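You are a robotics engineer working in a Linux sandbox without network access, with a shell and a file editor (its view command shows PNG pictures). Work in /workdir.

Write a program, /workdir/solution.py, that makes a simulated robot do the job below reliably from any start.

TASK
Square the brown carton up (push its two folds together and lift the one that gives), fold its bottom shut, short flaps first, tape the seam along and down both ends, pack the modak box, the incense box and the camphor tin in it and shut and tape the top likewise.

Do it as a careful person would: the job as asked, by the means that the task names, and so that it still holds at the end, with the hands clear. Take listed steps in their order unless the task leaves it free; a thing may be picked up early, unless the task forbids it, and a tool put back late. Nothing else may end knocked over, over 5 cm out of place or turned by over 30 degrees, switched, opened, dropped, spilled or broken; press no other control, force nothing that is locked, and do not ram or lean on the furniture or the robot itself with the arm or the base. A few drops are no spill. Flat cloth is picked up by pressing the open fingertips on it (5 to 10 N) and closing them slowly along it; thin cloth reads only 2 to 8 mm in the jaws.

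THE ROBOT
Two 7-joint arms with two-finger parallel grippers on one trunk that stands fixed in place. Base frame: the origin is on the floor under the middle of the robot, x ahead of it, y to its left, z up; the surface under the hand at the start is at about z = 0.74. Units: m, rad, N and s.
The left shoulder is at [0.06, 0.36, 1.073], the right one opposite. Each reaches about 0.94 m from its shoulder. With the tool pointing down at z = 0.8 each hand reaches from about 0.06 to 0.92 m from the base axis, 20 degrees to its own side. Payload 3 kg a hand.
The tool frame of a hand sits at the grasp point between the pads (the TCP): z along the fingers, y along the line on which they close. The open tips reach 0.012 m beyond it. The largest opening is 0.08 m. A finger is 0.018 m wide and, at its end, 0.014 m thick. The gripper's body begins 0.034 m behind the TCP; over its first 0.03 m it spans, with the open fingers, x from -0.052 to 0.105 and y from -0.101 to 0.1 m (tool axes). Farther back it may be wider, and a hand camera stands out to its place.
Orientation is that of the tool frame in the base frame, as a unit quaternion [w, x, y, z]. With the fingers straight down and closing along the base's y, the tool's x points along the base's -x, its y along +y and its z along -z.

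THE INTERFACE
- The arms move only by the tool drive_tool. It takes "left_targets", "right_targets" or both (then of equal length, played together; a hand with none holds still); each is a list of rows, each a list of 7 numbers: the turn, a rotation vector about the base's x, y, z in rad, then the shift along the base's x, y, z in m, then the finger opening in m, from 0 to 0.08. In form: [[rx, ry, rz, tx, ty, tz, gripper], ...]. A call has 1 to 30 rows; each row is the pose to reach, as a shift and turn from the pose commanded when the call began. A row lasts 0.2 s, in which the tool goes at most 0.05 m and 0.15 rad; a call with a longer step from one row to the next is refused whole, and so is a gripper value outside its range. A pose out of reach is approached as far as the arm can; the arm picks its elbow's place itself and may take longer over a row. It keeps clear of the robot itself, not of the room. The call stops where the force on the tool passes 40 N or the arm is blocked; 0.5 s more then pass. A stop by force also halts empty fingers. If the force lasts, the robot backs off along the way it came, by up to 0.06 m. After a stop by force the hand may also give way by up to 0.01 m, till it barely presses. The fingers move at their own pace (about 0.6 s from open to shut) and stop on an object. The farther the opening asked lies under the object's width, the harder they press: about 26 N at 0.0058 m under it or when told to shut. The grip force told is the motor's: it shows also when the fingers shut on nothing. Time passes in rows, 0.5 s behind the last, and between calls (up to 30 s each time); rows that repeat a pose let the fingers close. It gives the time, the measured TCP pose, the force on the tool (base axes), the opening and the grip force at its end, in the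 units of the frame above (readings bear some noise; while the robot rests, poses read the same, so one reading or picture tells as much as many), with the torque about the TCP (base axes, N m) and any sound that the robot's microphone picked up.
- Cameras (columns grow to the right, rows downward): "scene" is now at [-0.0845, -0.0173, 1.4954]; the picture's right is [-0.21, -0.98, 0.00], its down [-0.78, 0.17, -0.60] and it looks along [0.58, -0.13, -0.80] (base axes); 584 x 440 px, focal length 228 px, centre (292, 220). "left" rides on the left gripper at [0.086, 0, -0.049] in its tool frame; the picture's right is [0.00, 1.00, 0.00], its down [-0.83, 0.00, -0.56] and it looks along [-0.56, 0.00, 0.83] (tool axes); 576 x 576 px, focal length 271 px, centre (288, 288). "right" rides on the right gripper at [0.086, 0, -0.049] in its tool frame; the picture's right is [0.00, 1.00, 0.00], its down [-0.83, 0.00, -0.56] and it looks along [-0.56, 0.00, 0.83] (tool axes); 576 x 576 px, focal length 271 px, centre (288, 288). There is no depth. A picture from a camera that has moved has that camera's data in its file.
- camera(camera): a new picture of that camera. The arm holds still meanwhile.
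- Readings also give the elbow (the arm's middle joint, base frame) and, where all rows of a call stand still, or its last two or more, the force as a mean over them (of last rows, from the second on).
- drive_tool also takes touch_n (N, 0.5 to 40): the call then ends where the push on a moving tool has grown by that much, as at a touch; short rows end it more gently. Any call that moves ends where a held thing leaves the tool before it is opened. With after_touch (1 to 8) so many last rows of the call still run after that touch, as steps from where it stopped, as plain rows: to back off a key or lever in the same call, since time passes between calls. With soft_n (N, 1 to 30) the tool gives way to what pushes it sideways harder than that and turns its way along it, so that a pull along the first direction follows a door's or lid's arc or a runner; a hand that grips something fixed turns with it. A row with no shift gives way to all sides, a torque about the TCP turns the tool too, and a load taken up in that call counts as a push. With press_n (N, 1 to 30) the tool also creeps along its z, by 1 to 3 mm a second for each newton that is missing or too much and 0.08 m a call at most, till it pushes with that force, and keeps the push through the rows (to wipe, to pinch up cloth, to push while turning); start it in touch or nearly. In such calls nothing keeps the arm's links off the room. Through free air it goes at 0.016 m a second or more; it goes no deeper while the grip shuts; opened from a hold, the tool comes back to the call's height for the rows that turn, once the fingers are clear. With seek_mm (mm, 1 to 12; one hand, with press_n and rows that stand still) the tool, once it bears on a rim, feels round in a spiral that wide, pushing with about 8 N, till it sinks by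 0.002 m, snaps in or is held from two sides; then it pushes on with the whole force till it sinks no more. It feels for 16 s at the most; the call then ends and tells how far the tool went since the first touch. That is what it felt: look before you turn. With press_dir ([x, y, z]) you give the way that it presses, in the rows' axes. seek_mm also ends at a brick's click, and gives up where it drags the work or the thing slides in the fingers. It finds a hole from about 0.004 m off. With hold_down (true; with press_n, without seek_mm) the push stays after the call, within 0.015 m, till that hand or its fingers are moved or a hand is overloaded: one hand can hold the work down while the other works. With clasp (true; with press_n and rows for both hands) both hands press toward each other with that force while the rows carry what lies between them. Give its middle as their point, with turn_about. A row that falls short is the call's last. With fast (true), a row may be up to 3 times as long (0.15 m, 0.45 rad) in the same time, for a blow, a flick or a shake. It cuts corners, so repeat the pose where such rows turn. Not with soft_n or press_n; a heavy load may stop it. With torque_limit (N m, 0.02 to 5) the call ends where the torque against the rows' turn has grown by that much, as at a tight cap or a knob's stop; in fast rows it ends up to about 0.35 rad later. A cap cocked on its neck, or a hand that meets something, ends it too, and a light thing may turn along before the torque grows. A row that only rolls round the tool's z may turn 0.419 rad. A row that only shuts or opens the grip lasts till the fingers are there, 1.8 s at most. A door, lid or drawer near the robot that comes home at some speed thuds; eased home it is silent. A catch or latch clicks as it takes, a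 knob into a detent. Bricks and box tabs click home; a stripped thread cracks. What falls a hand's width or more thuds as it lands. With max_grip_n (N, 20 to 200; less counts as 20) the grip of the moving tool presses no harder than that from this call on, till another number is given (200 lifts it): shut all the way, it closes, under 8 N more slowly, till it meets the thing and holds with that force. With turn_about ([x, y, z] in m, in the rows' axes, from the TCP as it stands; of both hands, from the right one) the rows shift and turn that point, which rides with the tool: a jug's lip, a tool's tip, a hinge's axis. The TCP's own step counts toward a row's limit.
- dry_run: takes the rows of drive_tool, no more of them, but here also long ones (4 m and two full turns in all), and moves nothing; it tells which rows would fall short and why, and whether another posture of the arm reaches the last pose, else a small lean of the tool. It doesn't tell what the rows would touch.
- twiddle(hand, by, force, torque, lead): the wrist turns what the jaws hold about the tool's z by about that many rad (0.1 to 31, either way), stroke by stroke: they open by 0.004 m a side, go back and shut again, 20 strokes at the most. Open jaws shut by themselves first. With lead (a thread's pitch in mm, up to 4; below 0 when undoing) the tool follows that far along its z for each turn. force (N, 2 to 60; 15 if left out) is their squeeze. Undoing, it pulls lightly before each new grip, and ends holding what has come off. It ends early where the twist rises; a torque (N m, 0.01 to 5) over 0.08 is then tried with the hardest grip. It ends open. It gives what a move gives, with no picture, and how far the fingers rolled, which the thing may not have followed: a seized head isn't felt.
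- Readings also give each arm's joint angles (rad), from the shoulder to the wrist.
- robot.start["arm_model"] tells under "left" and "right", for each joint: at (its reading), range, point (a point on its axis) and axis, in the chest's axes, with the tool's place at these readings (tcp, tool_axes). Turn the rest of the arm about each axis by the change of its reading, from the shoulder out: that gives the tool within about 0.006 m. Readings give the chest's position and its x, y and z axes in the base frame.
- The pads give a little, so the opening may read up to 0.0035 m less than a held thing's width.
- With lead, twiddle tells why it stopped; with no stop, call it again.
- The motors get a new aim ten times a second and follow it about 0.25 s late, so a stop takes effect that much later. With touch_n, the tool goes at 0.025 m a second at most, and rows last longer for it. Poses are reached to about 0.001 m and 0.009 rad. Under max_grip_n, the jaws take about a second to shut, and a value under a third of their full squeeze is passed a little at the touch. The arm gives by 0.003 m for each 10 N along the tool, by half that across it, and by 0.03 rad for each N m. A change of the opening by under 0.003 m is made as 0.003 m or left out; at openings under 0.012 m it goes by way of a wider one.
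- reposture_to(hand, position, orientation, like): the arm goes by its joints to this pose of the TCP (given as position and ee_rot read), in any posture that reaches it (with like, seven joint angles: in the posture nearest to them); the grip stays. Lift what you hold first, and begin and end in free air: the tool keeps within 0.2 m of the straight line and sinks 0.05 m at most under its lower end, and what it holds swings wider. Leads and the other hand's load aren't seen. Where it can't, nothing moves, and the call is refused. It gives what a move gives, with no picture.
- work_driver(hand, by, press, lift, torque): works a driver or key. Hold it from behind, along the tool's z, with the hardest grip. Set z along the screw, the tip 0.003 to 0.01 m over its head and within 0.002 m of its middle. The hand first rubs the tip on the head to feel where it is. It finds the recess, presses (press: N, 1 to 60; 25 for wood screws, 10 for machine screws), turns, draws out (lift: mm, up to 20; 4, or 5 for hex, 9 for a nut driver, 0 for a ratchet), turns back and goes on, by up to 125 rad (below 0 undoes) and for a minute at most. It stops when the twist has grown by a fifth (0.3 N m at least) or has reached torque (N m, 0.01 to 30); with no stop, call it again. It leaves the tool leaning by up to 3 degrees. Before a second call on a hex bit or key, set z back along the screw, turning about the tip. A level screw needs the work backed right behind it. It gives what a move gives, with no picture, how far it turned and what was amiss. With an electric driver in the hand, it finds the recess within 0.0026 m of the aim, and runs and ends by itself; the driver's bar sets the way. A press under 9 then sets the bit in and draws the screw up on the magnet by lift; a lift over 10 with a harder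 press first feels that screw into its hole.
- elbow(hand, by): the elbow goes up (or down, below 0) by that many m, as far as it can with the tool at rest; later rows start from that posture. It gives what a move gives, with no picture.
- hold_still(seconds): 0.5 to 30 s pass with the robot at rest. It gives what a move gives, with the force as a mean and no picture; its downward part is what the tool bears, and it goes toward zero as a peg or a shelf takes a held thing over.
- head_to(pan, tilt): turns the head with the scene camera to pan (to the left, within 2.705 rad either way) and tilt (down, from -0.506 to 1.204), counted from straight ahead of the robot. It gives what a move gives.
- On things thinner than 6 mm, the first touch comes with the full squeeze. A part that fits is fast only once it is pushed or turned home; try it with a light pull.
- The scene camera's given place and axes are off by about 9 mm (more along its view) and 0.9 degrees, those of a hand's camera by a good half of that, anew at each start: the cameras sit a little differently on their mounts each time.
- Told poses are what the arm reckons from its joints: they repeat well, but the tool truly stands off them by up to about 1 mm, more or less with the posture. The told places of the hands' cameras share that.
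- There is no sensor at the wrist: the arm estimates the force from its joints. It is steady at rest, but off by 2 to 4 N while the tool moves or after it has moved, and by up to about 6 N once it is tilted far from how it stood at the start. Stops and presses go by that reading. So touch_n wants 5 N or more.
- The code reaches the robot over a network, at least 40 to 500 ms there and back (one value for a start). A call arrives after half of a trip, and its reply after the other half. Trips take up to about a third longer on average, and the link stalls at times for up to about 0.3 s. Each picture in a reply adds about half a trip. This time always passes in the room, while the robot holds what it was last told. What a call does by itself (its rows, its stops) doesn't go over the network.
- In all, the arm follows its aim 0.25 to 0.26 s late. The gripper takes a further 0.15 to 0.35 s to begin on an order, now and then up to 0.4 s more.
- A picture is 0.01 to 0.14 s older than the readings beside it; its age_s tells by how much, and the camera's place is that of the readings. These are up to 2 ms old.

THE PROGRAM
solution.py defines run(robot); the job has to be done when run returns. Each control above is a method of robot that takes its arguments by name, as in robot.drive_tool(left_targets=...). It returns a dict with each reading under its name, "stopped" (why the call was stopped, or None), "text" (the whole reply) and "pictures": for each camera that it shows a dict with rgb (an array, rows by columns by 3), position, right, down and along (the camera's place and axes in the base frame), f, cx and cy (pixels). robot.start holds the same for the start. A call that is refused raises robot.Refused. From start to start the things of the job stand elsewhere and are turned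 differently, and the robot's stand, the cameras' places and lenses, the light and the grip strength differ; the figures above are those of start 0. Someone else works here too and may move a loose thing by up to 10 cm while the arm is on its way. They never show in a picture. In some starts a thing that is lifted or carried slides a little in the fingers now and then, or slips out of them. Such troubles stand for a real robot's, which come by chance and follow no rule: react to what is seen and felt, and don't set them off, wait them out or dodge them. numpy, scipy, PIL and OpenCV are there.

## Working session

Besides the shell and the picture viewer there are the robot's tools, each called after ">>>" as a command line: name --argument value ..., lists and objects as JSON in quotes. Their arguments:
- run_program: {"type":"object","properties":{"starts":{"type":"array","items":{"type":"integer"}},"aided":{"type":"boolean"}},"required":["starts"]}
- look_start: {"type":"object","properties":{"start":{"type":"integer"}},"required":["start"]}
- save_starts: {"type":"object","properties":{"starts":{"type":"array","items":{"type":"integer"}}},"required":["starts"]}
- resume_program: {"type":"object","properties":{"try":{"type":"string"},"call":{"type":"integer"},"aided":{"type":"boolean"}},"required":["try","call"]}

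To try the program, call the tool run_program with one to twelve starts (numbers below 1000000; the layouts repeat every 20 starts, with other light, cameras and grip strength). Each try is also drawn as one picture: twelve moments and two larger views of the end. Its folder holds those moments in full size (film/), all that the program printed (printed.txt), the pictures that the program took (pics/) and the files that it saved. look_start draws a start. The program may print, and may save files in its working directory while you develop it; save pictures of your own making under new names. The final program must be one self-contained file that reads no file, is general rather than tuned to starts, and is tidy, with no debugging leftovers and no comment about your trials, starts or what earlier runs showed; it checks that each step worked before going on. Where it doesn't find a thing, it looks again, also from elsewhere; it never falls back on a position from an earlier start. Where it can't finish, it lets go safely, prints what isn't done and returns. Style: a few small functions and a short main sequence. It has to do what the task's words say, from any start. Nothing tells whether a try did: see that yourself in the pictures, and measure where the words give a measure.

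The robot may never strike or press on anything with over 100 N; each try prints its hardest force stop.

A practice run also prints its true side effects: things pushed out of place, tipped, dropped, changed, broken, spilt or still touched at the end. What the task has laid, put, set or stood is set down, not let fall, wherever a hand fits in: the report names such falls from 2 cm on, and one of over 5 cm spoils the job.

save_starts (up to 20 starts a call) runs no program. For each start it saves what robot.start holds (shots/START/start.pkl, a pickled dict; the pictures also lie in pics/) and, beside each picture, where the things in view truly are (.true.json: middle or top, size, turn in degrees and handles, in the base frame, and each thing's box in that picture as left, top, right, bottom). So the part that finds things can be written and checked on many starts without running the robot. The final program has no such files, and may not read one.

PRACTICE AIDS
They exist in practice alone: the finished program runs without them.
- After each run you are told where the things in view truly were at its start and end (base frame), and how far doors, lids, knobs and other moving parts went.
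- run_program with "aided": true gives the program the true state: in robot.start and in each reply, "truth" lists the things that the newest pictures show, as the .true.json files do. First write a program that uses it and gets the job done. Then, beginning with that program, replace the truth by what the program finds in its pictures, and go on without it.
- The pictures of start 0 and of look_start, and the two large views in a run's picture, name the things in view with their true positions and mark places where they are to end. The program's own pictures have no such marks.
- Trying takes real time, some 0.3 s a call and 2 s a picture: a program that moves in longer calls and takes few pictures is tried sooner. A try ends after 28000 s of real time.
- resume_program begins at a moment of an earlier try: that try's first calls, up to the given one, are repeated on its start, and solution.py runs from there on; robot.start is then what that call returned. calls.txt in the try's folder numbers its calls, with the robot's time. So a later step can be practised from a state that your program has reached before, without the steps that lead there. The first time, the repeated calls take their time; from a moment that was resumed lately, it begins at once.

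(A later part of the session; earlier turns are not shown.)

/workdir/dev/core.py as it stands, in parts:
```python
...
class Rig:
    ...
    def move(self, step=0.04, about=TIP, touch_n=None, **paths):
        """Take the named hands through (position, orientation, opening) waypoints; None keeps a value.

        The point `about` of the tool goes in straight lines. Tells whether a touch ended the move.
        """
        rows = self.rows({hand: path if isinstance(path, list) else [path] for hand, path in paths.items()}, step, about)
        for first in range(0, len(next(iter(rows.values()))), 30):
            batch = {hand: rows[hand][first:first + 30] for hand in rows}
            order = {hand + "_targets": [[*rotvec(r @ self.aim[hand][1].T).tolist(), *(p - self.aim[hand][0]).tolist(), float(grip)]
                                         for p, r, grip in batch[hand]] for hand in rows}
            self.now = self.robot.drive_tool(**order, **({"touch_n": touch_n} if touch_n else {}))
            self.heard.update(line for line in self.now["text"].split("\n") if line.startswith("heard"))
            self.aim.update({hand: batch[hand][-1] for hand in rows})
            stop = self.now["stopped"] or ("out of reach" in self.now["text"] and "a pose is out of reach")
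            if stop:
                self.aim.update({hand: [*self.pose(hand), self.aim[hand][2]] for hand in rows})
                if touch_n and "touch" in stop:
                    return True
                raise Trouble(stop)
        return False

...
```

```bash
cd /workdir/dev; cat job.py
```

```text
def slide(rig, start, goal, top):
    """Press both hands on the carton's top and slide it over the table."""
    def both(share, h, span=0.085):
        place = start.toward(goal, share).turned(-min(start.yaw, goal.yaw))
        return {"left": place.tip(0, span, h, rot(X, -10) @ down(-90), SHUT),
                "right": place.tip(0, -span, h, rot(X, 10) @ down(90), SHUT)}

    rig.move(**both(0, max(0.2, top + 0.1), 0.11))
    rig.move(**both(0, top + 0.05))
    rig.move(0.01, **both(0, top))
    rig.bear(left=10, right=10)
    sunk = {hand: rig.aim[hand][0] - both(0, top)[hand][0] for hand in HANDS}
    way = [both(share, top) for share in np.linspace(0, 1, 7)[1:]]
    rig.move(0.008, **{hand: [(w[hand][0] + sunk[hand], w[hand][1], None) for w in way] for hand in HANDS})
    rig.move(0.015, **both(1, top + 0.06))


def square_up(rig, flat):
    """Push the two folds together and lift the right one until the walls stand square."""
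    def poses(angle, squeeze):
        wall = vec(0, -cos(angle), sin(angle))
        heel = vec(0, 0.03 + 0.14 * cos(angle), 0.004)
        fold = heel - 0.2 * Y + 0.14 * wall
        right = fold + vec(0, squeeze - 0.009 - 0.0035 * sin(angle), 0.005 - 0.012 * np.clip((angle - 30) / 50, 0, 1))
        lean = rot(X, -np.clip(0.7 * (angle - 35), 0, 40)) @ down(-90)
        left = (heel + wall * 0.032 * np.clip((angle - 35) / 55, 0, 1) / sin(angle)
                + vec(0, sin(angle), cos(angle)) * 0.0035 * min(1, angle / 35)
                - vec(0, squeeze, 0.002) - lean @ vec(-0.009, 0, 0.012))
        return flat.tool(*left, lean, 0.05), flat.tool(*right, down(90), 0.05)

    def play(path, step=0.006):
        left, right = zip(*(poses(*point) for point in path))
        rig.move(step, left=list(left), right=list(right))

    for h, step in ((CLEAR, 0.04), (0.07, 0.04), (0.014, 0.015)):
        rig.move(step, left=flat.tool(0, 0.191, h, down(-90), 0.05), right=flat.tool(0, -0.191, h, down(90), 0.05))
    squeeze = 0.005
    for _ in range(4):
        play([(2, squeeze)])
        push = (rig.force("left") - rig.force("right")) @ flat.axes[:, 1] / 2
        if push > 23:
            break
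        squeeze += min(0.005, (27 - push) * 0.0004)
    else:
        raise Trouble("the carton's folds do not bear on the fingers")
    play([(angle, squeeze * np.clip(1.5 - angle / 20, 0.09, 1)) for angle in (3, 4, 5, 6, 8, *range(10, 87, 4))])
    play([(angle, 0) for angle in range(80, 39, -8)] + [(38, -0.012)])
    rig.lift(left=0.2 * Z + 0.02 * Y, right=0.15 * Z)


def stand_upturned(rig, flat, spot):
    """Take the opened carton by its upper bottom flap and stand it on the spot, bottom up."""
    def turn(pitch):
        return rot(Y, pitch - 90) @ rot(X, -np.clip((-0.13 - spot.y) * 170, 0, 26)) @ down(-90)

    def at_flap(back, h):
        return flat.tool(*(vec(-0.049, 0.005, 0.098 + h) - rot(Y, 30) @ X * 0.058 - turn(30)[:, 2] * back), turn(30), OPEN)

    rig.move(left=[flat.tool(-0.1, 0.1, 0.3, turn(60), OPEN), at_flap(0.06, 0.044), at_flap(0.05, -0.006)])
    rig.move(0.015, left=at_flap(0, -0.006))
    rig.move(left=[(None, None, 0.04), (*at_flap(0, 0)[:2], 0.02), (None, None, SHUT)])
    rig.grip(left=SHUT)
    check_card(rig, "left")
    rig.move(0.02, left=[at_flap(0, 0.04)[:2] + (None,), flat.tool(-0.06, 0.02, 0.23, turn(55)), spot.tool(0.05, 0.022, 0.28, turn(90))])
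    rig.move(0.008, left=spot.tool(0.05, 0.022, 0.229, turn(90)))
    check_card(rig, "left")
    rig.grip(left=0.04)


def check_card(rig, *hands):
    for hand in hands:
        if not 0.0015 < rig.width(hand) < 0.009:
            raise Trouble(f"the {hand} hand has no flap between its fingers")


def set_square(rig, spot):
    """Shear the standing carton well past square by two of its flaps, so that it springs back to square."""
    def pinch(side, angle, h=0.228, grip=None):
        turn = rot(X, -30 * side) @ down(-90 * side)
        return spot.tool(side * SHORT * sin(angle), side * (0.081 - SHORT * cos(angle)), h, turn, grip)

    def shear(angles):
        rig.move(0.006, left=[pinch(1, a, 0.232) for a in angles], right=[pinch(-1, a, 0.232) for a in angles])

    rig.move(left=pinch(1, 43), right=[pinch(-1, 120, 0.32, 0.05), pinch(-1, 43, 0.27)])
    rig.move(0.01, right=pinch(-1, 43))
    rig.grip(left=SHUT, right=SHUT)
    check_card(rig, *HANDS)
    shear(np.linspace(50, 140, 12))
    shear(np.linspace(130, 94, 6))
    rig.grip(left=0.04, right=0.04)
    rig.lift(left=vec(0, 0.03, 0.08), right=vec(0, -0.03, 0.08))


def fold_short_flaps(rig, top):
    """Fold both short flaps in at once, so that the pushes cancel."""
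    def pose(side, reach, h):
        return top.tool(-0.02, side * reach, h - 0.004, rot(X, -42 * side) @ down(0), SHUT)

    def play(step, *points):
        rig.move(step, left=[pose(1, *point) for point in points], right=[pose(-1, *point) for point in points])

    angles = np.linspace(0, 102, 8)
    play(0.04, (0.14, 0.14), (0.128, 0.05))
    play(0.01, *((0.1 - r * sin(a) + 0.014 * cos(a), r * cos(a) + 0.014 * sin(a))
                 for a, r in zip(angles, np.interp(angles, (30, 120), (0.045, 0.03)))))
    play(0.015, (0.12, 0.07))
    play(0.04, (0.16, 0.15))


def fold_long_flaps(rig, top, standing):
    """The right hand holds down what is folded already; the left folds the near long flap, then the far one."""
    pushing, between = rot(X, -80) @ down(90), rot(X, -45) @ down(0)

    def hold(x, y, h, lean):
        return top.tip(x, y, h, rot(Y, -lean) @ down(180), OPEN)

    def pinch(angle, out=0.0, grip=None):
        return top.tool(-SHORT + 0.05 * sin(angle), 0.088 + out, 0.05 * cos(angle), rot(Y, angle) @ rot(X, -85) @ down(90), grip)

    def push(angle, r):
        return top.tip(SHORT - r * sin(angle) + 0.018 * cos(angle), 0.075, r * cos(angle) + 0.01 * sin(angle), pushing)

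    rig.move(left=[top.tip(-0.04, 0.2, 0.16, between, 0.05), pinch(standing, 0.05)],
             right=[top.tip(0.03, -0.08, 0.14, down(90), OPEN), hold(0.03, 0, 0.11, 5)])
    rig.move(0.015, left=pinch(standing), right=hold(0.03, 0, -0.009, 5))
    rig.grip(left=SHUT)
    check_card(rig, "left")
    rig.move(0.01, left=[pinch(a) for a in np.linspace(standing, 35, 8)])
    rig.move(0.01, left=[pinch(45), pinch(55), pinch(62)], right=hold(0.035, 0, -0.001, 5))
    rig.move(0.015, right=[hold(0.035, -0.02, 0.055, 5), hold(-0.025, -0.025, 0.055, 15), hold(-0.025, -0.025, 0.03, 15)])
    rig.grip(left=0.014)
    rig.move(0.01, left=pinch(62, 0.04))
    rig.move(0.01, right=hold(-0.03, -0.025, 0.001, 15))
    rig.bear(right=18)
    rig.move(left=[pinch(20, 0.06, SHUT), top.tip(0.11, 0.15, 0.03, pushing)])
    rig.move(0.01, left=[push(a, r) for a, r in ((-60, 0.045), (-30, 0.05), (0, 0.055), (15, 0.052), (30, 0.048),
                                                   (45, 0.044), (60, 0.04), (75, 0.037), (96, 0.035))])
    rig.move(0.015, left=[push(60, 0.04), push(30, 0.055), top.tip(0.07, 0.14, 0.07, pushing)])
    rig.move(0.015, right=[hold(-0.04, -0.025, 0.03, 15), hold(-0.055, -0.025, 0.08, 5)])
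    rig.move(left=top.tip(0, 0.2, 0.15, between), right=top.tip(0, -0.1, 0.15, down(90)))


GUN_GRIP = rot(Y, -20) @ down(0)            # the hand in the gun's frame, whose x runs along the handle
ROLLER = vec(0.195, -0.034, 0)              # from the grasp point, in the gun's frame


def take_gun(rig, gun):
    rig.move(right=[gun.tool(0.03, 0, 0.24, down(0), 0.06), gun.tool(0, 0, 0.08, rot(Y, -8) @ down(0))])
    rig.move(0.015, right=gun.tool(0, 0, 0.029, GUN_GRIP))
    rig.grip(right=SHUT)
    rig.move(0.02, right=[gun.tool(0.01, 0, 0.045, GUN_GRIP), gun.tool(0.07, 0, 0.12, GUN_GRIP), gun.tool(0.07, 0, 0.3, down(0))])
    if not 0.017 < rig.width("right") < 0.027:
        raise Trouble("the tape gun is not in the hand")


def lay_gun(rig, gun):
    rig.move(right=[gun.tool(0.07, 0, 0.33, down(0)), gun.tool(0.07, 0, 0.12, GUN_GRIP), gun.tool(0.01, 0, 0.045, GUN_GRIP)])
    rig.move(0.006, right=gun.tool(0, 0, 0.03, GUN_GRIP))
    rig.grip(right=0.06)
    rig.move(right=[gun.tool(0, 0, 0.08, rot(Y, -8) @ down(0)), gun.tool(0.03, 0, 0.24, down(0))])


class Stroke:
    """The gun's roller over a carton's seam: s along it from the middle to the right, h over the top."""

    def __init__(self, rig, top):
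        self.rig, self.top, self.roller, self.shift = rig, top, ROLLER.copy(), 0.0

    def roll(self, step, *points, aside=0.0, touch_n=None):
        """Go through (s, h, tilt) points, where tilt leans the handle forward."""
        path = []
        for s, h, tilt in points:
            axes = rot(X, tilt) @ np.column_stack([-Z, Y, X])
            path.append(self.top.tool(*(vec(aside, -s - self.shift, h) - axes @ self.roller), axes @ GUN_GRIP))
        return self.rig.move(step, GUN_GRIP.T @ self.roller, touch_n, right=path)

    def twist(self):
        return self.rig.torque("right") @ self.top.axes[:, 0]

    def feel_top(self):
        """Touch the top beside the seam, to learn how far the roller stands out of the hand."""
        self.roll(0.02, (-0.08, 0.035, -15), aside=0.047)
        if not self.roll(0.0012, (-0.08, -0.004, -15), aside=0.047, touch_n=6):
            raise Trouble("the roller does not find the carton's top")
        position, turn = self.rig.pose("right")
        self.roller[0] += ((position + turn @ GUN_GRIP.T @ self.roller)[2] - self.top.z - 0.0135) / cos(15)
        self.roll(0.01, (-0.08, 0.03, -15), aside=0.047)

    def press_end(self, point, free, twist):
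        """Shift the stroke until the end wall twists the hand by so much more than the free reading."""
        for _ in range(8):
            self.roll(0.004, point)
            lack = twist - (self.twist() - free)
            if abs(lack) < 0.1:
                return
            self.shift += np.clip(lack * 0.008, -0.004, 0.004)
        raise Trouble("the roller does not find the carton's end")


def tape_seam(rig, top):
    """Roll tape up the left end, along the seam and down the right end, and cut it there."""
    stroke = Stroke(rig, top)
    astride, aside = rot(Z, -45) @ rot(Y, -30) @ down(0), rot(Y, -35) @ down(0)
    rig.move(left=top.tip(-0.14, 0.08, 0.17, astride, OPEN))
    stroke.roll(0.03, (0.05, 0.1, 0), (-0.14, 0.08, -15))
    rig.move(left=[top.tip(-0.05, -0.055, 0.12, astride), top.tip(0, -0.055, 0.06, astride)])
    rig.move(0.01, left=top.tip(0, -0.055, 0.001, astride))
    rig.bear(left=22)
    stroke.feel_top()
    print("du", stroke.roller - ROLLER)
    stroke.roll(0.015, (-0.135, 0.03, -15), (-0.135, -0.05, -15))
    stroke.roll(0.005, (-0.127, -0.05, -15))
    free = stroke.twist()
    stroke.shift -= 0.004
    stroke.press_end((-0.107, -0.05, -15), free, 1.0)
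    print("shift", stroke.shift)
    rig.heard.clear()
    stroke.roll(0.005, (-0.106, 0, -15))
    stroke.roll(0.003, (-0.106, 0.007, -15), (-0.1, 0.0105, -15), (-0.09, 0.0105, -15))
    stroke.roll(0.005, (-0.065, 0.0105, -15))
    rig.move(0.005, left=top.tip(0, -0.055, 0.03, astride))
    rig.move(0.01, left=[top.tip(-0.055, -0.02, 0.03, aside), top.tip(-0.055, -0.02, 0.006, aside)])
    rig.bear(left=18)
    stroke.roll(0.008, (-0.03, 0.01, -10), (0.03, 0.01, -5), (0.09, 0.01, 0))
    stroke.roll(0.012, (0.09, 0.011, 46))
    for a in (0, 30, 60, 90):
        stroke.roll(0.004, (LONG + SKIN + 0.0125 * sin(a), 0.0115 * cos(a), 46))
    stroke.roll(0.005, (0.112, -0.01, 46))
    stroke.roll(0.005, (0.112, -0.05, 46))
    stroke.roll(0.005, (0.112, -0.05, 32))
    stroke.roll(0.005, (0.125, -0.048, 30), (0.16, -0.04, 25))
    stroke.roll(0.03, (0.18, 0.1, 10))
    rig.lift(0.02, left=0.06 * Z)
    rig.rest("left")


def turn_over(rig, box):
    """Clamp the carton by its ends, lift it, roll it half a turn and set it down."""
    def pose(side, roll, slope, h, gap, grip):
        turn = rot(Y, -roll) @ rot(X, -side * (90 - slope)) @ down(90 * side)
        return box.tip(0, side * (LONG + SKIN + gap + 0.0105 * abs(sin(slope))), h, turn, grip)

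    def play(step, *stages):
        """Each stage: the roll, the left and right hands' slopes and heights, and their gap to the walls."""
        rig.move(step, left=[pose(1, 0, ls, lh, gap, SHUT) for _, ls, lh, _, _, gap in stages],
                 right=[pose(-1, roll, rs, rh, gap, 0.06) for roll, _, _, rs, rh, gap in stages])

    rig.move(left=box.tip(0, 0.22, CLEAR, rot(X, -25) @ down(10)), right=box.tip(0, -0.2, CLEAR, rot(X, 25) @ down(-10)))
    play(0.04, (0, 45, 0.24, 45, 0.24, 0.07), (0, 25, 0.102, 12, 0.098, 0.018))
    gap = -0.004
    for _ in range(4):
        play(0.005, (0, 25, 0.102, 12, 0.098, gap))
        push = (rig.force("left") - rig.force("right")) @ box.axes[:, 1] / 2
        if push > 9:
            break
        gap -= (12 - push) * 0.0004
    else:
        raise Trouble("the carton's ends do not bear on the fingers")
    play(0.015, (0, 25, 0.184, 12, 0.18, gap), (0, 25, 0.175, 0, 0.18, gap))
    play(0.015, *((roll, 25, 0.175, 0, 0.18, gap) for roll in np.linspace(7.5, 180, 24)))
    play(0.015, (180, 13, 0.175, 0, 0.18, gap), (180, 13, 0.175, -53, 0.18, gap))
    play(0.012, (180, 13, 0.085, -53, 0.09, gap))
    play(0.004, (180, 13, 0.069, -53, 0.074, gap))
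    play(0.015, (180, 13, 0.069, -53, 0.074, 0.003), (180, 20, 0.1, -50, 0.1, 0.015))
    play(0.03, (180, 45, 0.24, -50, 0.24, 0.07))


def spread_long_flaps(rig, top):
    """Bend both long flaps outward at once, to let the hand into the carton."""
    def pose(side, reach, h, aside=0.042):
        return top.tip(-side * reach, side * aside, h, rot(X, -20 * side) @ down(-90 * side), SHUT)

    def arc(side):
        return [pose(side, SHORT + r * sin(a) - 0.014 * cos(a), r * cos(a) + 0.003 * sin(a))
                for a, r in ((-8, 0.055), (0, 0.055), (15, 0.055), (30, 0.052), (45, 0.048), (60, 0.044), (75, 0.04), (98, 0.04))]

    rig.move(left=[pose(1, 0.05, 0.17, 0.1), pose(1, 0.05, 0.1)], right=[pose(-1, 0.05, 0.17, 0.1), pose(-1, 0.05, 0.1)])
    rig.move(0.01, left=arc(1), right=arc(-1))
    rig.move(0.02, left=pose(1, 0.1, 0.08), right=pose(-1, 0.1, 0.08))
    rig.move(left=pose(1, 0.06, 0.17, 0.1), right=pose(-1, 0.06, 0.17, 0.1))


# Per thing: its size (length, width, height), how deep it is gripped, and where along the carton it goes.
GOODS = {"modak box": ((0.1, 0.055, 0.04), 0.009, -0.043),
         "incense box": ((0.085, 0.045, 0.03), 0.02, -0.043),
         "camphor tin": ((0.049, 0.049, 0.035), 0.008, 0.043)}


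def pack(rig, name, thing, box):
    """Take a thing by its top and lower it into the carton until the hand rests on the long flaps."""
    (_, width, height), depth, along = GOODS[name]
    rig.move(left=[thing.tip(0, 0, 0.25, down(0), width + 0.02), thing.tip(0, 0, height + 0.03, down(0))])
    rig.move(0.012, left=thing.tip(0, 0, height - depth, down(0)))
    rig.grip(left=SHUT)
    rig.move(left=thing.tip(0, 0, 0.25, down(0)))
    turn = down(-90 if along < 0 else -250)
    rig.move(left=[box.tip(0, along, 0.25, turn), box.tip(0, along, 0.12, turn)])
    if abs(rig.width("left") - width) > 0.005:
        raise Trouble(f"the {name} is not in the hand")
    rig.move(0.008, left=box.tip(0, along, 0.049, turn))
    rig.grip(left=width + 0.008)
    rig.move(0.02, left=box.tip(0, along, 0.25, turn))


def bring(rig, eyes, box, goal, top):
    """Slide the carton to the goal and tell where it then is."""
    for _ in range(3):
        slide(rig, box, goal, top)
        rig.rest()
        box = eyes.carton(goal, top)
        if box.gap(goal) < 0.015 and abs(box.yaw - goal.yaw) < 4:
            return box
    raise Trouble("the carton does not slide to its place")


def close_and_tape(rig, eyes, box, top, standing, spot, gun, gun_goal):
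    fold_short_flaps(rig, box.raised(top))
    fold_long_flaps(rig, box.raised(top), standing)
    rig.rest()
    box = bring(rig, eyes, eyes.carton(box, top), spot, top)
    take_gun(rig, eyes.gun(gun))
    tape_seam(rig, box.raised(top))
    lay_gun(rig, gun_goal)
    rig.rest()
    return eyes.carton(box, top)


def run(robot):
    rig = Rig(robot)
    eyes = Eyes(rig)
    rig.rest()
    flat, gun, goods, edge, foot, free = eyes.survey()
    y = min(-0.12, max(free[0] - 0.21, (free[0] + free[1]) / 2 - 0.02))
    flat_spot = Place(np.clip(flat.x, max(0.46, edge + 0.13), max(0.46, foot - 0.15)), y)
    spot = Place(np.clip(edge + 0.15, 0.45, 0.52), y)
    taping_spot = Place(max(0.37, edge + 0.14, min(0.43, foot - 0.25)), np.clip(y, -0.22, -0.16), TAPING_YAW)
    parked = Place(gun.x, gun.y - np.clip(free[1] - y + 0.26, 0, 0.045), gun.yaw)

    flat = bring(rig, eyes, flat, flat_spot, FLAT_TOP)
    square_up(rig, flat)
    rig.rest("right")
    stand_upturned(rig, flat, spot)
    set_square(rig, spot)
    rig.rest()
    box = eyes.carton(spot, UPTURNED_TOP + FLAP)
    box = close_and_tape(rig, eyes, box, UPTURNED_TOP, 0, taping_spot, gun, parked)
    box = bring(rig, eyes, box, spot, UPTURNED_TOP)
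    turn_over(rig, box)
    rig.rest()
    box = eyes.carton(box, UPRIGHT_TOP + FLAP)
    spread_long_flaps(rig, box.raised(UPRIGHT_TOP))
    rig.rest()
    for name in GOODS:
        pack(rig, name, eyes.thing(name, goods[name]), box)
        rig.rest("left")
    box = close_and_tape(rig, eyes, eyes.carton(box, UPRIGHT_TOP), UPRIGHT_TOP, -49, taping_spot, parked, gun)
```

```bash
cd /workdir/dev; cat dbg.py teyes.py tail.py build.sh part.sh geo.py mont.py
```

```text
# ---------------- development layer ----------------
import json, functools
np.set_printoptions(precision=3, suppress=True, linewidth=220)
RNG = vec(2.86,1.73,2.86,3.04,2.86,3.12,2.08), vec(-2.86,-1.73,-2.86,.1,-2.86,-.58,-3.65)
class Spy:
    def __init__(s, robot): s.r=robot; s.start=robot.start; s.n=0; s.T={}; s.reset(); s.verbose=False; s.Q=np.eye(3); s.brief=False; s.note(robot.start)
    def reset(s): s.F={h:0 for h in HANDS}; s.m={h:(9,0) for h in HANDS}; s.snd=[]
    def note(s, r):
        T=r.get('truth'); T=T.get('things') if isinstance(T,dict) else T
        s.fresh={t['name']:t for t in T or []}; s.T.update(s.fresh)
    def __getattr__(s, name):
        def f(**kw):
            s.n+=1; r=getattr(s.r,name)(**kw); s.note(r)
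            if name=='camera' and s.fresh:
                json.dump(s.fresh,open(f'truth_{s.n:03d}_{kw["camera"]}.json','w'))
            if 'left_position' in r:
                for h in HANDS:
                    s.F[h]=max(s.F[h],np.linalg.norm(r[h+'_contact_force'])); q=vec(*r[h+'_joint angles']); m=np.minimum(RNG[0]-q,q-RNG[1]); s.m[h]=min(s.m[h],(round(float(m.min()),2),int(m.argmin())+1))
                ex=[l for l in r['text'].split('\n') if not l.startswith(('clock','left_','right_','chest','head pan','left joints allow','right joints allow','stops so far','heard'))]
                s.snd+=[f'{s.n}:'+l[7:60].strip() for l in r['text'].split('\n') if l.startswith('heard')]
                if (s.verbose and (not s.brief or s.brief+'_targets' in kw)) or (ex and name=='drive_tool' and 'touch_n' not in kw):
                    print(f'  [{s.n}]',*[f"{h[0]} {vec(*r[h+'_position'])} F{(s.Q.T@vec(*r[h+'_contact_force'])).round(0)} T{(s.Q.T@vec(*r[h+'_ft_torque']))[0]:.2f} w{r[h+'_gripper_width']:.4f}" for h in (HANDS if not s.brief else [s.brief]) ],s.state()[:0 if s.brief else 99],' | '.join(ex)[:260],*[l[7:] for l in r['text'].split('\n') if l.startswith('heard')])
                    if ex: print('     q',[np.round(r[h+'_joint angles'],2) for h in HANDS])
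            return r
        return f
    def box(s):
        T=s.fresh; W={n.split()[2]:vec(*t['centre']) for n,t in T.items() if n.endswith(' wall')}
        for a,b,k in(('left','right',0),):
            if a in W and b in W:
                d=W[a]-W[b]; c=(W[a]+W[b])/2; return c[0],c[1],c[2],(np.degrees(np.arctan2(d[1],d[0]))+k)%180-90
        for e in('top','bottom'):
            a,b=[T.get(f'brown carton {k} {e} flap') for k in('left','right')]
            if a and b:
                a,b=vec(*a['pivot']),vec(*b['pivot']); d=a-b; c=(a+b)/2; return *c,np.degrees(np.arctan2(d[1],d[0]))%180-90
        for e in('top','bottom'):
            a,b=[T.get(f'brown carton {k} {e} flap') for k in('front','back')]
            if a and b:
                c=(vec(*a['pivot'])+vec(*b['pivot']))/2; d=a['axis']; return *c,np.degrees(np.arctan2(d[1],d[0]))%180-90
        if 'brown carton' in T:
            t=T['brown carton']; yaw=(t['yaw']+180)%180-90; c=vec(*t['centre']); o=[w for w in W.values()]
            sg=1 if not o else np.sign((o[0]-c)@rot(Z,yaw)@X); c=c+sg*.072*rot(Z,yaw)@X
            return c[0],c[1],c[2],yaw
        if 'brown carton inside' in T: t=T['brown carton inside']; return *t['top'],(t['yaw']+180)%180-90
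    def state(s):
        T=s.fresh; b=s.box()
        return ('(%.3f,%.3f,%.3f,%.0f) '%b if b else '')+' '.join(f"{''.join(w[0] for w in n.split()[2:])}={T[n]['now']:.0f}" for n in sorted(T) if 'now' in T[n] and abs(T[n]['now'])>4 and not n.endswith(('left wall','back wall')))
def traced(fn):
    @functools.wraps(fn)
    def g(rig,*a,**k):
        s=rig.robot; s.reset(); n=s.n; s.verbose=fn.__name__ in VERBOSE; s.Q=next((p.axes for p in a if isinstance(p,Place)),np.eye(3))
        try: return fn(rig,*a,**k)
        finally:
            s.verbose=False
            print(f"{fn.__name__[:9]} {n}-{s.n} F{s.F['left']:.0f}/{s.F['right']:.0f}",*[f'{h[0]}{s.m[h]}' for h in HANDS if s.m[h][0]<.15],s.state(),*s.snd)
    return g
VERBOSE=()
for _n in 'slide square_up stand_upturned set_square fold_short_flaps fold_long_flaps take_gun lay_gun tape_seam turn_over spread_long_flaps pack'.split(): globals()[_n]=traced(globals()[_n])
def inspect(rig,top):
    rig.move(left=top.tip(0,.15,.16,down(-90),OPEN),right=top.tip(0,-.15,.16,down(90),OPEN))
    rig.move(left=top.tip(0,.135,.03,rot(X,-12)@down(-90),OPEN),right=top.tip(0.02,-.135,.03,rot(X,5)@down(90),OPEN))
    rig.robot.camera(camera='left'); rig.robot.camera(camera='right')
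    rig.move(left=top.tip(0,.15,.16,down(-90),OPEN),right=top.tip(0,-.15,.16,down(90),OPEN))
    rig.rest()
EDGE=[.295,.24,.257,.257,.22,.23,.195,.25,.257,.23,.205,.30,.357,.205,.21,.27,.262,.305,.195,.27]
FOOT=[.77,.69,.71,.71,.66,.65,.59,.67,.71,.65,.655,.757,.76,.617,.645,.665,.68,.73,.61,.69]
FLATS=[(.465,-.287),(.464,-.199),(.503,-.288),(.458,-.192),(.423,-.254),(.433,-.124),(.384,-.179),(.467,-.265),(.404,-.159),(.463,-.292),(.442,-.179),(.481,-.251),(.555,-.113),(.378,-.168),(.405,-.132),(.46,-.2),(.479,-.17),(.469,-.137),(.41,-.25),(.48,-.127)]
class Eyes:
    def __init__(s,rig): s.rig=rig
    def T(s): s.rig.robot.camera(camera='scene'); return s.rig.robot.fresh
    def survey(s):
        T=s.T(); flat=s.carton(None,FLAT_TOP,T); gun=s.gun(None,T); goods={n:s.thing(n,None,T) for n in GOODS}
        k=int(np.argmin([np.hypot(flat.x-a,flat.y-b) for a,b in FLATS])); print('layout',k)
        yl=min(p.point(i*GOODS[n][0][0]/2,j*GOODS[n][0][1]/2,0)[1] for n,p in goods.items() for i in(-1,1) for j in(-1,1) if n!='camphor tin'); yl=min(yl,goods['camphor tin'].y-.0245)
        return flat,gun,goods,EDGE[k],FOOT[k],(yl,gun.point(.082,.027,0)[1]+.06)
    def carton(s,guess,top,T=None):
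        T=T or s.T(); W={n.split()[2]:vec(*t['centre']) for n,t in T.items() if n.endswith(' wall')}
        if 'brown carton' in T: W['front']=vec(*T['brown carton']['centre'])
        if top==FLAT_TOP:
            d=(W['left']-W['back'])*vec(1,1,0); d/=np.linalg.norm(d); c=W['left']-.1*d; return Place(c[0],c[1],np.degrees(np.arctan2(d[1],d[0]))-90)
        b=s.rig.robot.box()
        if b is None: s.rig.robot.camera(camera='left'); b=s.rig.robot.box()
        if b is None: print('no truth'); return guess
        c,yaw=b[:2],b[3]
        print('   box %.3f %.3f %.1f (goal %.3f %.3f %.1f)'%(c[0],c[1],yaw,guess.x,guess.y,guess.yaw))
        return Place(c[0],c[1],yaw)
    def gun(s,guess,T=None):
        t=(T or s.T())['red tape gun']; p=vec(*t['handles'][0])+.04*rot(Z,t['yaw'])@X; return Place(p[0],p[1],t['yaw'])
    def thing(s,name,guess,T=None):
        t=(T or s.T())[name]; return Place(*t['centre'][:2],t['yaw']%180-180 if name!='camphor tin' else -180)
_run=run
def run(robot):
    try: _run(Spy(robot))
    except Trouble as e: print('TROUBLE',e)
#!/bin/bash
cd /workdir/dev; cat "$@" > ../solution.py; python3 -m py_compile ../solution.py
#!/bin/bash
# part.sh 'verbose names' 'body'
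cd /workdir/dev
cat > _part.py <<EOT
VERBOSE=tuple('$1'.split())
def run(robot):
    rig=Rig(Spy(robot)); eyes=Eyes(rig); pic=lambda c='scene':rig.robot.camera(camera=c)
    try:
$(echo "$2" | sed 's/^/        /')
    except Trouble as e: print('TROUBLE',e); pic(); pic('left'); pic('right')
EOT
./build.sh core.py job.py dbg.py ${EYES:-teyes.py} _part.py
import json,numpy as np
from PIL import Image
np.set_printoptions(precision=4,suppress=True,linewidth=200)
def load(f):
    c=json.load(open(f.replace('.png','.json'))); c={k:np.array(v) for k,v in c.items()}; c['rgb']=np.array(Image.open(f).convert('RGB')); return c
def ray(c,u,v):
    d=c['along']+c['right']*(u-c['cx'])/c['f']+c['down']*(v-c['cy'])/c['f']; return d/np.linalg.norm(d)
def hit(c,u,v,z):
    d=ray(c,u,v); return c['position']+d*(z-c['position'][2])/d[2]
def tri(obs):
    A=np.zeros((3,3));b=np.zeros(3)
    for c,u,v in obs:
        d=ray(c,u,v);M=np.eye(3)-np.outer(d,d);A+=M;b+=M@c['position']
    return np.linalg.solve(A,b)
def proj(c,p):
    d=np.asarray(p)-c['position']; z=d@c['along']; return np.stack([c['cx']+c['f']*(d@c['right'])/z,c['cy']+c['f']*(d@c['down'])/z],-1)
import sys,glob
from PIL import Image, ImageDraw
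out=sys.argv[1]; cols=int(sys.argv[2]); sc=float(sys.argv[3]); fs=sys.argv[4:]
ims=[Image.open(f).convert('RGB') for f in fs]
ims=[im.resize((int(im.width*sc),int(im.height*sc)),Image.LANCZOS) for im in ims]
w=max(i.width for i in ims);h=max(i.height for i in ims)
M=Image.new('RGB',(w*cols,h*((len(ims)+cols-1)//cols)))
for i,im in enumerate(ims):
    ImageDraw.Draw(im).text((3,3),fs[i].split('/')[-1],fill=(255,255,0),stroke_width=1,stroke_fill=(0,0,0)); M.paste(im,((i%cols)*w,(i//cols)*h))
M.save('/workdir/pics/'+out+'.png')
```

```bash
cd /workdir; ls runs | tail -8; cat runs/054_start15/printed.txt | tail -30; cat dev/_part.py
```

```text
047_start15
048_start15
049_start15
050_start15
051_start15
052_start15
053_start15
054_start15
  [2] r [0.54  0.022 1.166] F[-2. -1. -6.] T0.04 w0.0220  
  [7] r [ 0.544 -0.053  1.122] F[-1.  1. -4.] T-0.04 w0.0220  
  [8] r [ 0.544 -0.054  1.101] F[-2. -0.  0.] T-0.37 w0.0220  stopped in row 21 (right hand): the force on the tool changed by as much as was asked; the commanded pose now lies on the row's line, as far along as the tool got
     q [array([ 0.91,  0.37,  0.19,  2.15,  0.65,  0.16, -0.94]), array([-0.11,  0.61,  0.51,  1.42,  0.67,  1.96,  1.25])]
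tape_seam 0-8 F20/7 (0.411,-0.161,0.859,-35) bbf=88 fbf=87 lbf=90 rbf=90 rw=87
TROUBLE stopped in row 21 (right hand): the force on the tool changed by as much as was asked; the commanded pose now lies on the row's line, as far along as the tool got
VERBOSE=tuple('tape_seam'.split())
def run(robot):
    rig=Rig(Spy(robot)); eyes=Eyes(rig); pic=lambda c='scene':rig.robot.camera(camera=c)
    try:
        box=Place(.412,-.161,-35); rig.aim["right"][2]=0; rig.robot.brief="right"; tape_seam(rig,box.raised(UPTURNED_TOP)); lay_gun(rig,Place(.4204,-.526,10)); rig.rest(); inspect(rig,box.raised(UPTURNED_TOP))
    except Trouble as e: print('TROUBLE',e); pic(); pic('left'); pic('right')
```

```bash
cd /workdir/dev; sed -i 's/if touch_n and "touch" in stop:/if touch_n and "as was asked" in stop:/' core.py; ./part.sh 'tape_seam' 'box=Place(.412,-.161,-35); rig.aim["right"][2]=0; rig.robot.brief="right"; tape_seam(rig,box.raised(UPTURNED_TOP)); lay_gun(rig,Place(.4204,-.526,10)); rig.rest(); inspect(rig,box.raised(UPTURNED_TOP))'
```

```text
(no output)
```

>>> resume_program --try "049_start15" --call 82 --aided true

```text
start 15: the program ran to its end; ended at 317 s after 55 calls; force stops 0; side effects: none; picture: runs/055_start15/film.png
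truly, at the start (base frame, m): modak box middle [0.37, 0.11, 0.76], turned -90.0 degrees; brown carton inside top [0.417, -0.13, 0.813], turned -90.0 degrees; incense box middle [0.47, 0.11, 0.755], turned -90.0 degrees; camphor tin middle [0.57, 0.11, 0.757], turned -90.0 degrees; carton leaflet middle [0.76, -0.18, 0.873], turned -90.0 degrees; brown carton back top flap middle [0.543, -0.27, 0.751], turned to 0.0 degrees (shut 90.0, open 0.0); brown carton back wall middle [0.46, -0.27, 0.751], turned to 178.0 degrees (shut 90.0, open 0.0); brown carton front top flap middle [0.543, -0.13, 0.742], turned to 0.0 degrees (shut 90.0, open 0.0); red tape gun middle [0.47, -0.5, 0.769], turned 10.0 degrees; brown carton left top flap middle [0.539, -0.1, 0.748], turned to 0.0 degrees (shut 90.0, open 0.0); brown carton back bottom flap middle [0.376, -0.27, 0.751], turned to 0.0 degrees (shut 90.0, open 0.0); brown carton left wall middle [0.46, -0.1, 0.748], turned to 2.0 degrees (shut 90.0, open 0.0); brown carton front bottom flap middle [0.376, -0.13, 0.742], turned to 0.0 degrees (shut 90.0, open 0.0); brown carton left bottom flap middle [0.38, -0.1, 0.748], turned to 0.0 degrees (shut 90.0, open 0.0)
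truly, at the end (base frame, m): brown carton middle [0.304, -0.123, 0.859], turned -120.0 degrees; modak box middle [0.37, 0.11, 0.76], turned -90.0 degrees; brown carton inside top [0.366, -0.159, 0.901], turned -120.0 degrees; incense box middle [0.47, 0.11, 0.755], turned -90.0 degrees; camphor tin middle [0.57, 0.11, 0.757], turned -90.0 degrees; red tape gun middle [0.474, -0.499, 0.769], turned 10.0 degrees; brown carton back bottom flap middle [0.42, -0.198, 0.942], turned to 8.3 degrees (shut 90.0, open 0.0); brown carton left bottom flap middle [0.397, -0.104, 0.904], turned to 88.6 degrees (shut 90.0, open 0.0); brown carton left wall middle [0.416, -0.074, 0.859], turned to 87.4 degrees (shut 90.0, open 0.0); brown carton right bottom flap middle [0.332, -0.219, 0.905], turned to 87.0 degrees (shut 90.0, open 0.0); brown carton right wall middle [0.313, -0.249, 0.859], turned to 87.4 degrees (shut 90.0, open 0.0); brown carton front bottom flap middle [0.328, -0.137, 0.929], turned to 52.8 degrees (shut 90.0, open 0.0); brown carton back wall middle [0.425, -0.201, 0.859], turned to 92.6 degrees (shut 90.0, open 0.0); brown carton left top flap middle [0.416, -0.073, 0.779], turned to -1.2 degrees (shut 90.0, open 0.0); brown carton right top flap middle [0.313, -0.249, 0.779], turned to 0.9 degrees (shut 90.0, open 0.0); brown carton back top flap middle [0.424, -0.2, 0.775], turned to 0.8 degrees (shut 90.0, open 0.0)
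truly, parts that move: brown carton back top flap turns from 90 (shut) to 0 (open) degrees: 0 at the start, 0 to 0.8 on the way, 0.8 at the end; brown carton back wall turns from 90 (shut) to 0 (open) degrees: 178 at the start, 90.8 to 178 on the way, 92.6 at the end; brown carton front top flap turns from 90 (shut) to 0 (open) degrees: 0 at the start, 0 to 8.9 on the way, 1 at the end; brown carton left top flap turns from 90 (shut) to 0 (open) degrees: 0 at the start, -1.3 to 0 on the way, -1.2 at the end; brown carton back bottom flap turns from 90 (shut) to 0 (open) degrees: 0 at the start, -7.6 to 90.3 on the way, 8.3 at the end; brown carton left wall turns from 90 (shut) to 0 (open) degrees: 2 at the start, 2 to 89.2 on the way, 87.4 at the end; brown carton front bottom flap turns from 90 (shut) to 0 (open) degrees: 0 at the start, 0 to 90.4 on the way, 52.8 at the end; brown carton left bottom flap turns from 90 (shut) to 0 (open) degrees: 0 at the start, 0 to 90.1 on the way, 88.6 at the end
  [2] r [0.54  0.022 1.166] F[-2. -1. -6.] T0.04 w0.0220  
  [7] r [ 0.544 -0.053  1.122] F[-1.  1. -4.] T-0.04 w0.0220  
  [8] r [ 0.544 -0.054  1.101] F[-2. -0.  0.] T-0.37 w0.0220  stopped in row 21 (right hand): the force on the tool changed by as much as was asked; the commanded pose now lies on the row's line, as far along as the tool got
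     q [array([ 0.91,  0.37,  0.19,  2.15,  0.65,  0.16, -0.94]), array([-0.11,  0.61,  0.51,  1.42,  0.67,  1.96,  1.25])]
  [9] r [ 0.545 -0.054  1.118] F[-1.  1. -5.] T0.04 w0.0220  
du [0.003 0.    0.   ]
  [10] r [0.538 0.018 1.038] F[-3. -1. -4.] T0.03 w0.0220  
  [11] r [0.534 0.011 1.038] F[-4. -0. -4.] T0.07 w0.0220  
  [12] r [ 0.524 -0.001  1.038] F[-3.  2. -5.] T-0.13 w0.0220  
  [13] r [ 0.522 -0.004  1.038] F[-3.  4. -6.] T0.41 w0.0220  
  [14] r [ 0.521 -0.007  1.039] F[-4.  4. -6.] T0.79 w0.0220  
  [15] r [ 0.52  -0.009  1.038] F[-3.  6. -5.] T0.88 w0.0220  
  [16] r [ 0.519 -0.01   1.038] F[-3.  7. -4.] T1.01 w0.0220  
shift 0.0077052412902135995
  [17] r [ 0.517 -0.011  1.088] F[-1.  5. -7.] T1.04 w0.0220   rip, rip
  [18] r [ 0.509 -0.023  1.102] F[-2.  8.  2.] T1.18 w0.0227  
  [19] r [ 0.495 -0.042  1.106] F[-3. 13. 16.] T1.42 w0.0248  
  [27] r [ 0.377 -0.211  1.116] F[-4.  9.  1.] T1.43 w0.0241   snap
  [28] r [ 0.288 -0.339  1.079] F[-3.  0. -3.] T-0.45 w0.0220  
  [29] r [ 0.28  -0.349  1.079] F[-3.  0. -4.] T-0.37 w0.0220  
  [30] r [ 0.277 -0.354  1.078] F[-3.  1. -4.] T-0.50 w0.0220  
  [31] r [ 0.274 -0.358  1.074] F[-2. -0. -1.] T0.26 w0.0220  
  [32] r [ 0.274 -0.36   1.07 ] F[-1. -1.  7.] T0.98 w0.0220  
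  [33] r [ 0.275 -0.356  1.06 ] F[-2. -1.  6.] T1.11 w0.0227  
  [34] r [ 0.275 -0.36   1.023] F[  1. -11.  16.] T1.59 w0.0280  
  [35] r [ 0.301 -0.328  1.05 ] F[  5. -18.  30.] T1.42 w0.0297  
  [36] r [ 0.286 -0.34   1.06 ] F[-3.  5.  1.] T0.89 w0.0290  
  [37] r [ 0.304 -0.315  1.206] F[-3.  1. -5.] T-0.22 w0.0220  
tape_seam 0-40 F20/35 l(0.07, 1) (0.364,-0.162,0.859,-30) bbf=8 fbf=53 lbf=89 rbf=87 rw=87 17:rip, rip 27:snap
lay_gun 40-44 F3/5 (0.364,-0.162,0.859,-30) bbf=8 fbf=53 lbf=89 rbf=87 rw=87
```

```bash
cd /workdir; for r in 050 051 052 053; do echo == $r; cat runs/${r}_start15/printed.txt | cut -c1-150 | head -40; done
```

```text
== 050
   box 0.415 -0.164 -34.0 (goal 0.450 -0.150 0.0)
== 051
  [1] l [ 0.345 -0.008  1.086] F[-1.  0. -0.] w0.080 r [ 0.489 -0.514  1.04 ] F[-2.  0. -4.] w0.022 (0.414,-0.159,0.901,-35) bbf=50 fbf=53 lbf=89 
  [2] l [ 0.345 -0.008  1.086] F[-1. -0.  1.] w0.080 r [0.543 0.025 1.042] F[-2.  0. -4.] w0.022 (0.414,-0.159,0.901,-35) bbf=50 fbf=53 lbf=89 
  [3] l [ 0.382 -0.199  0.977] F[-1. -2.  0.] w0.080 r [0.543 0.025 1.041] F[-2.  2. -6.] w0.022 (0.414,-0.159,0.901,-35) bbf=50 fbf=53 lbf=89 
  [4] l [ 0.384 -0.199  0.924] F[-1. -1. 13.] w0.079 r [0.543 0.025 1.041] F[-2.  1. -6.] w0.022 (0.413,-0.158,0.901,-35) bbf=90 fbf=90 lbf=90 
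  [5] l [ 0.384 -0.2    0.924] F[-1. -1. 16.] w0.079 r [0.543 0.025 1.041] F[-2.  1. -6.] w0.022 (0.413,-0.159,0.901,-35) bbf=90 fbf=90 lbf=90 
  [6] l [ 0.384 -0.2    0.923] F[-1. -1. 20.] w0.079 r [0.543 0.025 1.041] F[-2.  1. -6.] w0.022 (0.414,-0.159,0.901,-35) bbf=90 fbf=90 lbf=90 
  [7] l [ 0.384 -0.2    0.923] F[-1. -1. 20.] w0.079 r [ 0.526 -0.001  1.087] F[-2.  3. -4.] w0.022 (0.414,-0.159,0.901,-35) bbf=90 fbf=90 lbf=90 
  [8] l [ 0.384 -0.2    0.923] F[-1. -1. 20.] w0.079 r [ 0.514 -0.017  1.1  ] F[-2.  2.  2.] w0.022 (0.414,-0.159,0.901,-35) bbf=90 fbf=90 lbf=90 
  [9] l [ 0.384 -0.2    0.923] F[-2. -0. 20.] w0.079 r [ 0.5   -0.037  1.099] F[-0.  3.  2.] w0.022 (0.414,-0.159,0.901,-35) bbf=90 fbf=90 lbf=90 
  [10] l [ 0.382 -0.198  0.946] F[-3. -0.  0.] w0.080 r [ 0.5   -0.037  1.099] F[-0.  3.  2.] w0.022 (0.413,-0.159,0.901,-35) bbf=90 fbf=90 lbf=90 
  [11] l [ 0.353 -0.14   0.924] F[-1. -2.  6.] w0.080 r [ 0.5   -0.037  1.099] F[-1.  3.  3.] w0.022 (0.413,-0.159,0.901,-35) bbf=90 fbf=90 lbf=90 
  [12] l [ 0.354 -0.141  0.924] F[-1.  1. 14.] w0.080 r [ 0.5   -0.037  1.099] F[-1.  3.  3.] w0.022 (0.414,-0.159,0.901,-35) bbf=90 fbf=90 lbf=90 
  [13] l [ 0.354 -0.141  0.924] F[-1. -0. 17.] w0.080 r [ 0.5   -0.037  1.099] F[-1.  3.  2.] w0.022 (0.414,-0.159,0.901,-35) bbf=90 fbf=90 lbf=90 
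  [14] l [ 0.354 -0.141  0.924] F[-1. -0. 17.] w0.080 r [ 0.384 -0.204  1.115] F[-2.  2. 11.] w0.022 (0.413,-0.159,0.901,-35) bbf=90 fbf=90 lbf=90 
  [15] l [ 0.354 -0.141  0.924] F[-1. -0. 17.] w0.080 r [ 0.296 -0.328  1.079] F[-2.  0.  1.] w0.022 (0.414,-0.159,0.901,-35) bbf=90 fbf=90 lbf=90 
  [16] l [ 0.354 -0.141  0.924] F[-2. -1. 17.] w0.080 r [ 0.282 -0.349  1.069] F[-3.  1.  8.] w0.023 (0.414,-0.159,0.901,-35) bbf=90 fbf=90 lbf=90 
  [17] l [ 0.354 -0.141  0.924] F[-1. -1. 17.] w0.080 r [ 0.284 -0.346  1.022] F[-2.  1. 10.] w0.030 (0.414,-0.159,0.901,-35) bbf=90 fbf=90 lbf=90 
  [18] l [ 0.354 -0.141  0.924] F[ 0. -1. 17.] w0.080 r [ 0.327 -0.285  1.057] F[-6.  2. 17.] w0.035 (0.414,-0.159,0.901,-35) bbf=90 fbf=90 lbf=90 
  [19] l [ 0.354 -0.141  0.924] F[-1.  0. 17.] w0.080 r [ 0.294 -0.332  1.058] F[-2.  1.  2.] w0.035 (0.414,-0.159,0.901,-35) bbf=90 fbf=90 lbf=90 
  [20] l [ 0.354 -0.141  0.924] F[-0. -0. 17.] w0.080 r [ 0.312 -0.307  1.204] F[-3.  1. -4.] w0.022 (0.414,-0.159,0.901,-35) bbf=90 fbf=90 lbf=90 
  [21] l [ 0.353 -0.14   0.978] F[-2. -2. -0.] w0.080 r [ 0.313 -0.307  1.204] F[-3.  2. -4.] w0.022 (0.413,-0.159,0.901,-35) bbf=90 fbf=90 lbf=90 
  [22] l [ 0.353 -0.14   1.05 ] F[-2. -1. -1.] w0.080 r [ 0.313 -0.307  1.204] F[-3.  1. -4.] w0.022 (0.413,-0.159,0.901,-35) bbf=90 fbf=90 lbf=90 
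  [23] l [0.42 0.2  1.08] F[ 1. -2.  0.] w0.080 r [ 0.312 -0.307  1.204] F[-2.  0. -5.] w0.022 (0.413,-0.159,0.901,-35) bbf=90 fbf=90 lbf=90 
tape_seam 0-23 F20/18 l(0.11, 1) (0.413,-0.159,0.901,-35) bbf=90 fbf=90 lbf=90 8:rip 9:rip 14:rip, rip, rip, rip, rip 17:rip 20:snap
== 052
   box 0.414 -0.158 -34.6 (goal 0.450 -0.150 0.0)
== 053
strip -0.045 -0.1095 -0.07923013229955335 [ 0.314 -4.3  ]
  -0.060 T1.05 [5.  0.4] 0.022
  -0.050 T1.03 [ 4.1 -0.6] 0.022
  -0.040 T1.02 [ 4.9 -1.1] 0.022
  -0.030 T0.99 [ 5.7 -1.8] 0.022
  -0.020 T0.87 [ 5.7 -0.3] 0.022
  -0.010 T0.88 [ 4.4 -1.7] 0.022
   off -0.125
   off -0.14
   off -0.16
strip 0 -0.107 -0.03143823447646659 [ 1.325 -5.6  ]
  -0.060 T0.97 [3.  0.7] 0.022
  -0.050 T0.88 [ 2.9 -0.3] 0.022
  -0.040 T0.92 [3. 0.] 0.022 heard: rip
  -0.030 T0.90 [ 4.5 -0.5] 0.022 heard: rip
  -0.020 T0.79 [3.9 0.5] 0.022
  -0.010 T0.80 [ 3.4 -0.2] 0.022 heard: rip
   off -0.125
   off -0.14
   off -0.16
strip 0.045 -0.104 -0.02275778744487303 [-0.397 -5.   ]
  -0.060 T1.02 [ 3.5 -0.2] 0.022
  -0.050 T1.07 [4.7 0.7] 0.022
  -0.040 T0.85 [5.5 1.1] 0.022
  -0.030 T0.89 [ 4.1 -0.4] 0.022
  -0.020 T0.85 [ 4.9 -1.7] 0.022
  -0.010 T0.78 [ 4.4 -1.6] 0.022
   off -0.125
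   off -0.14
   off -0.16
```

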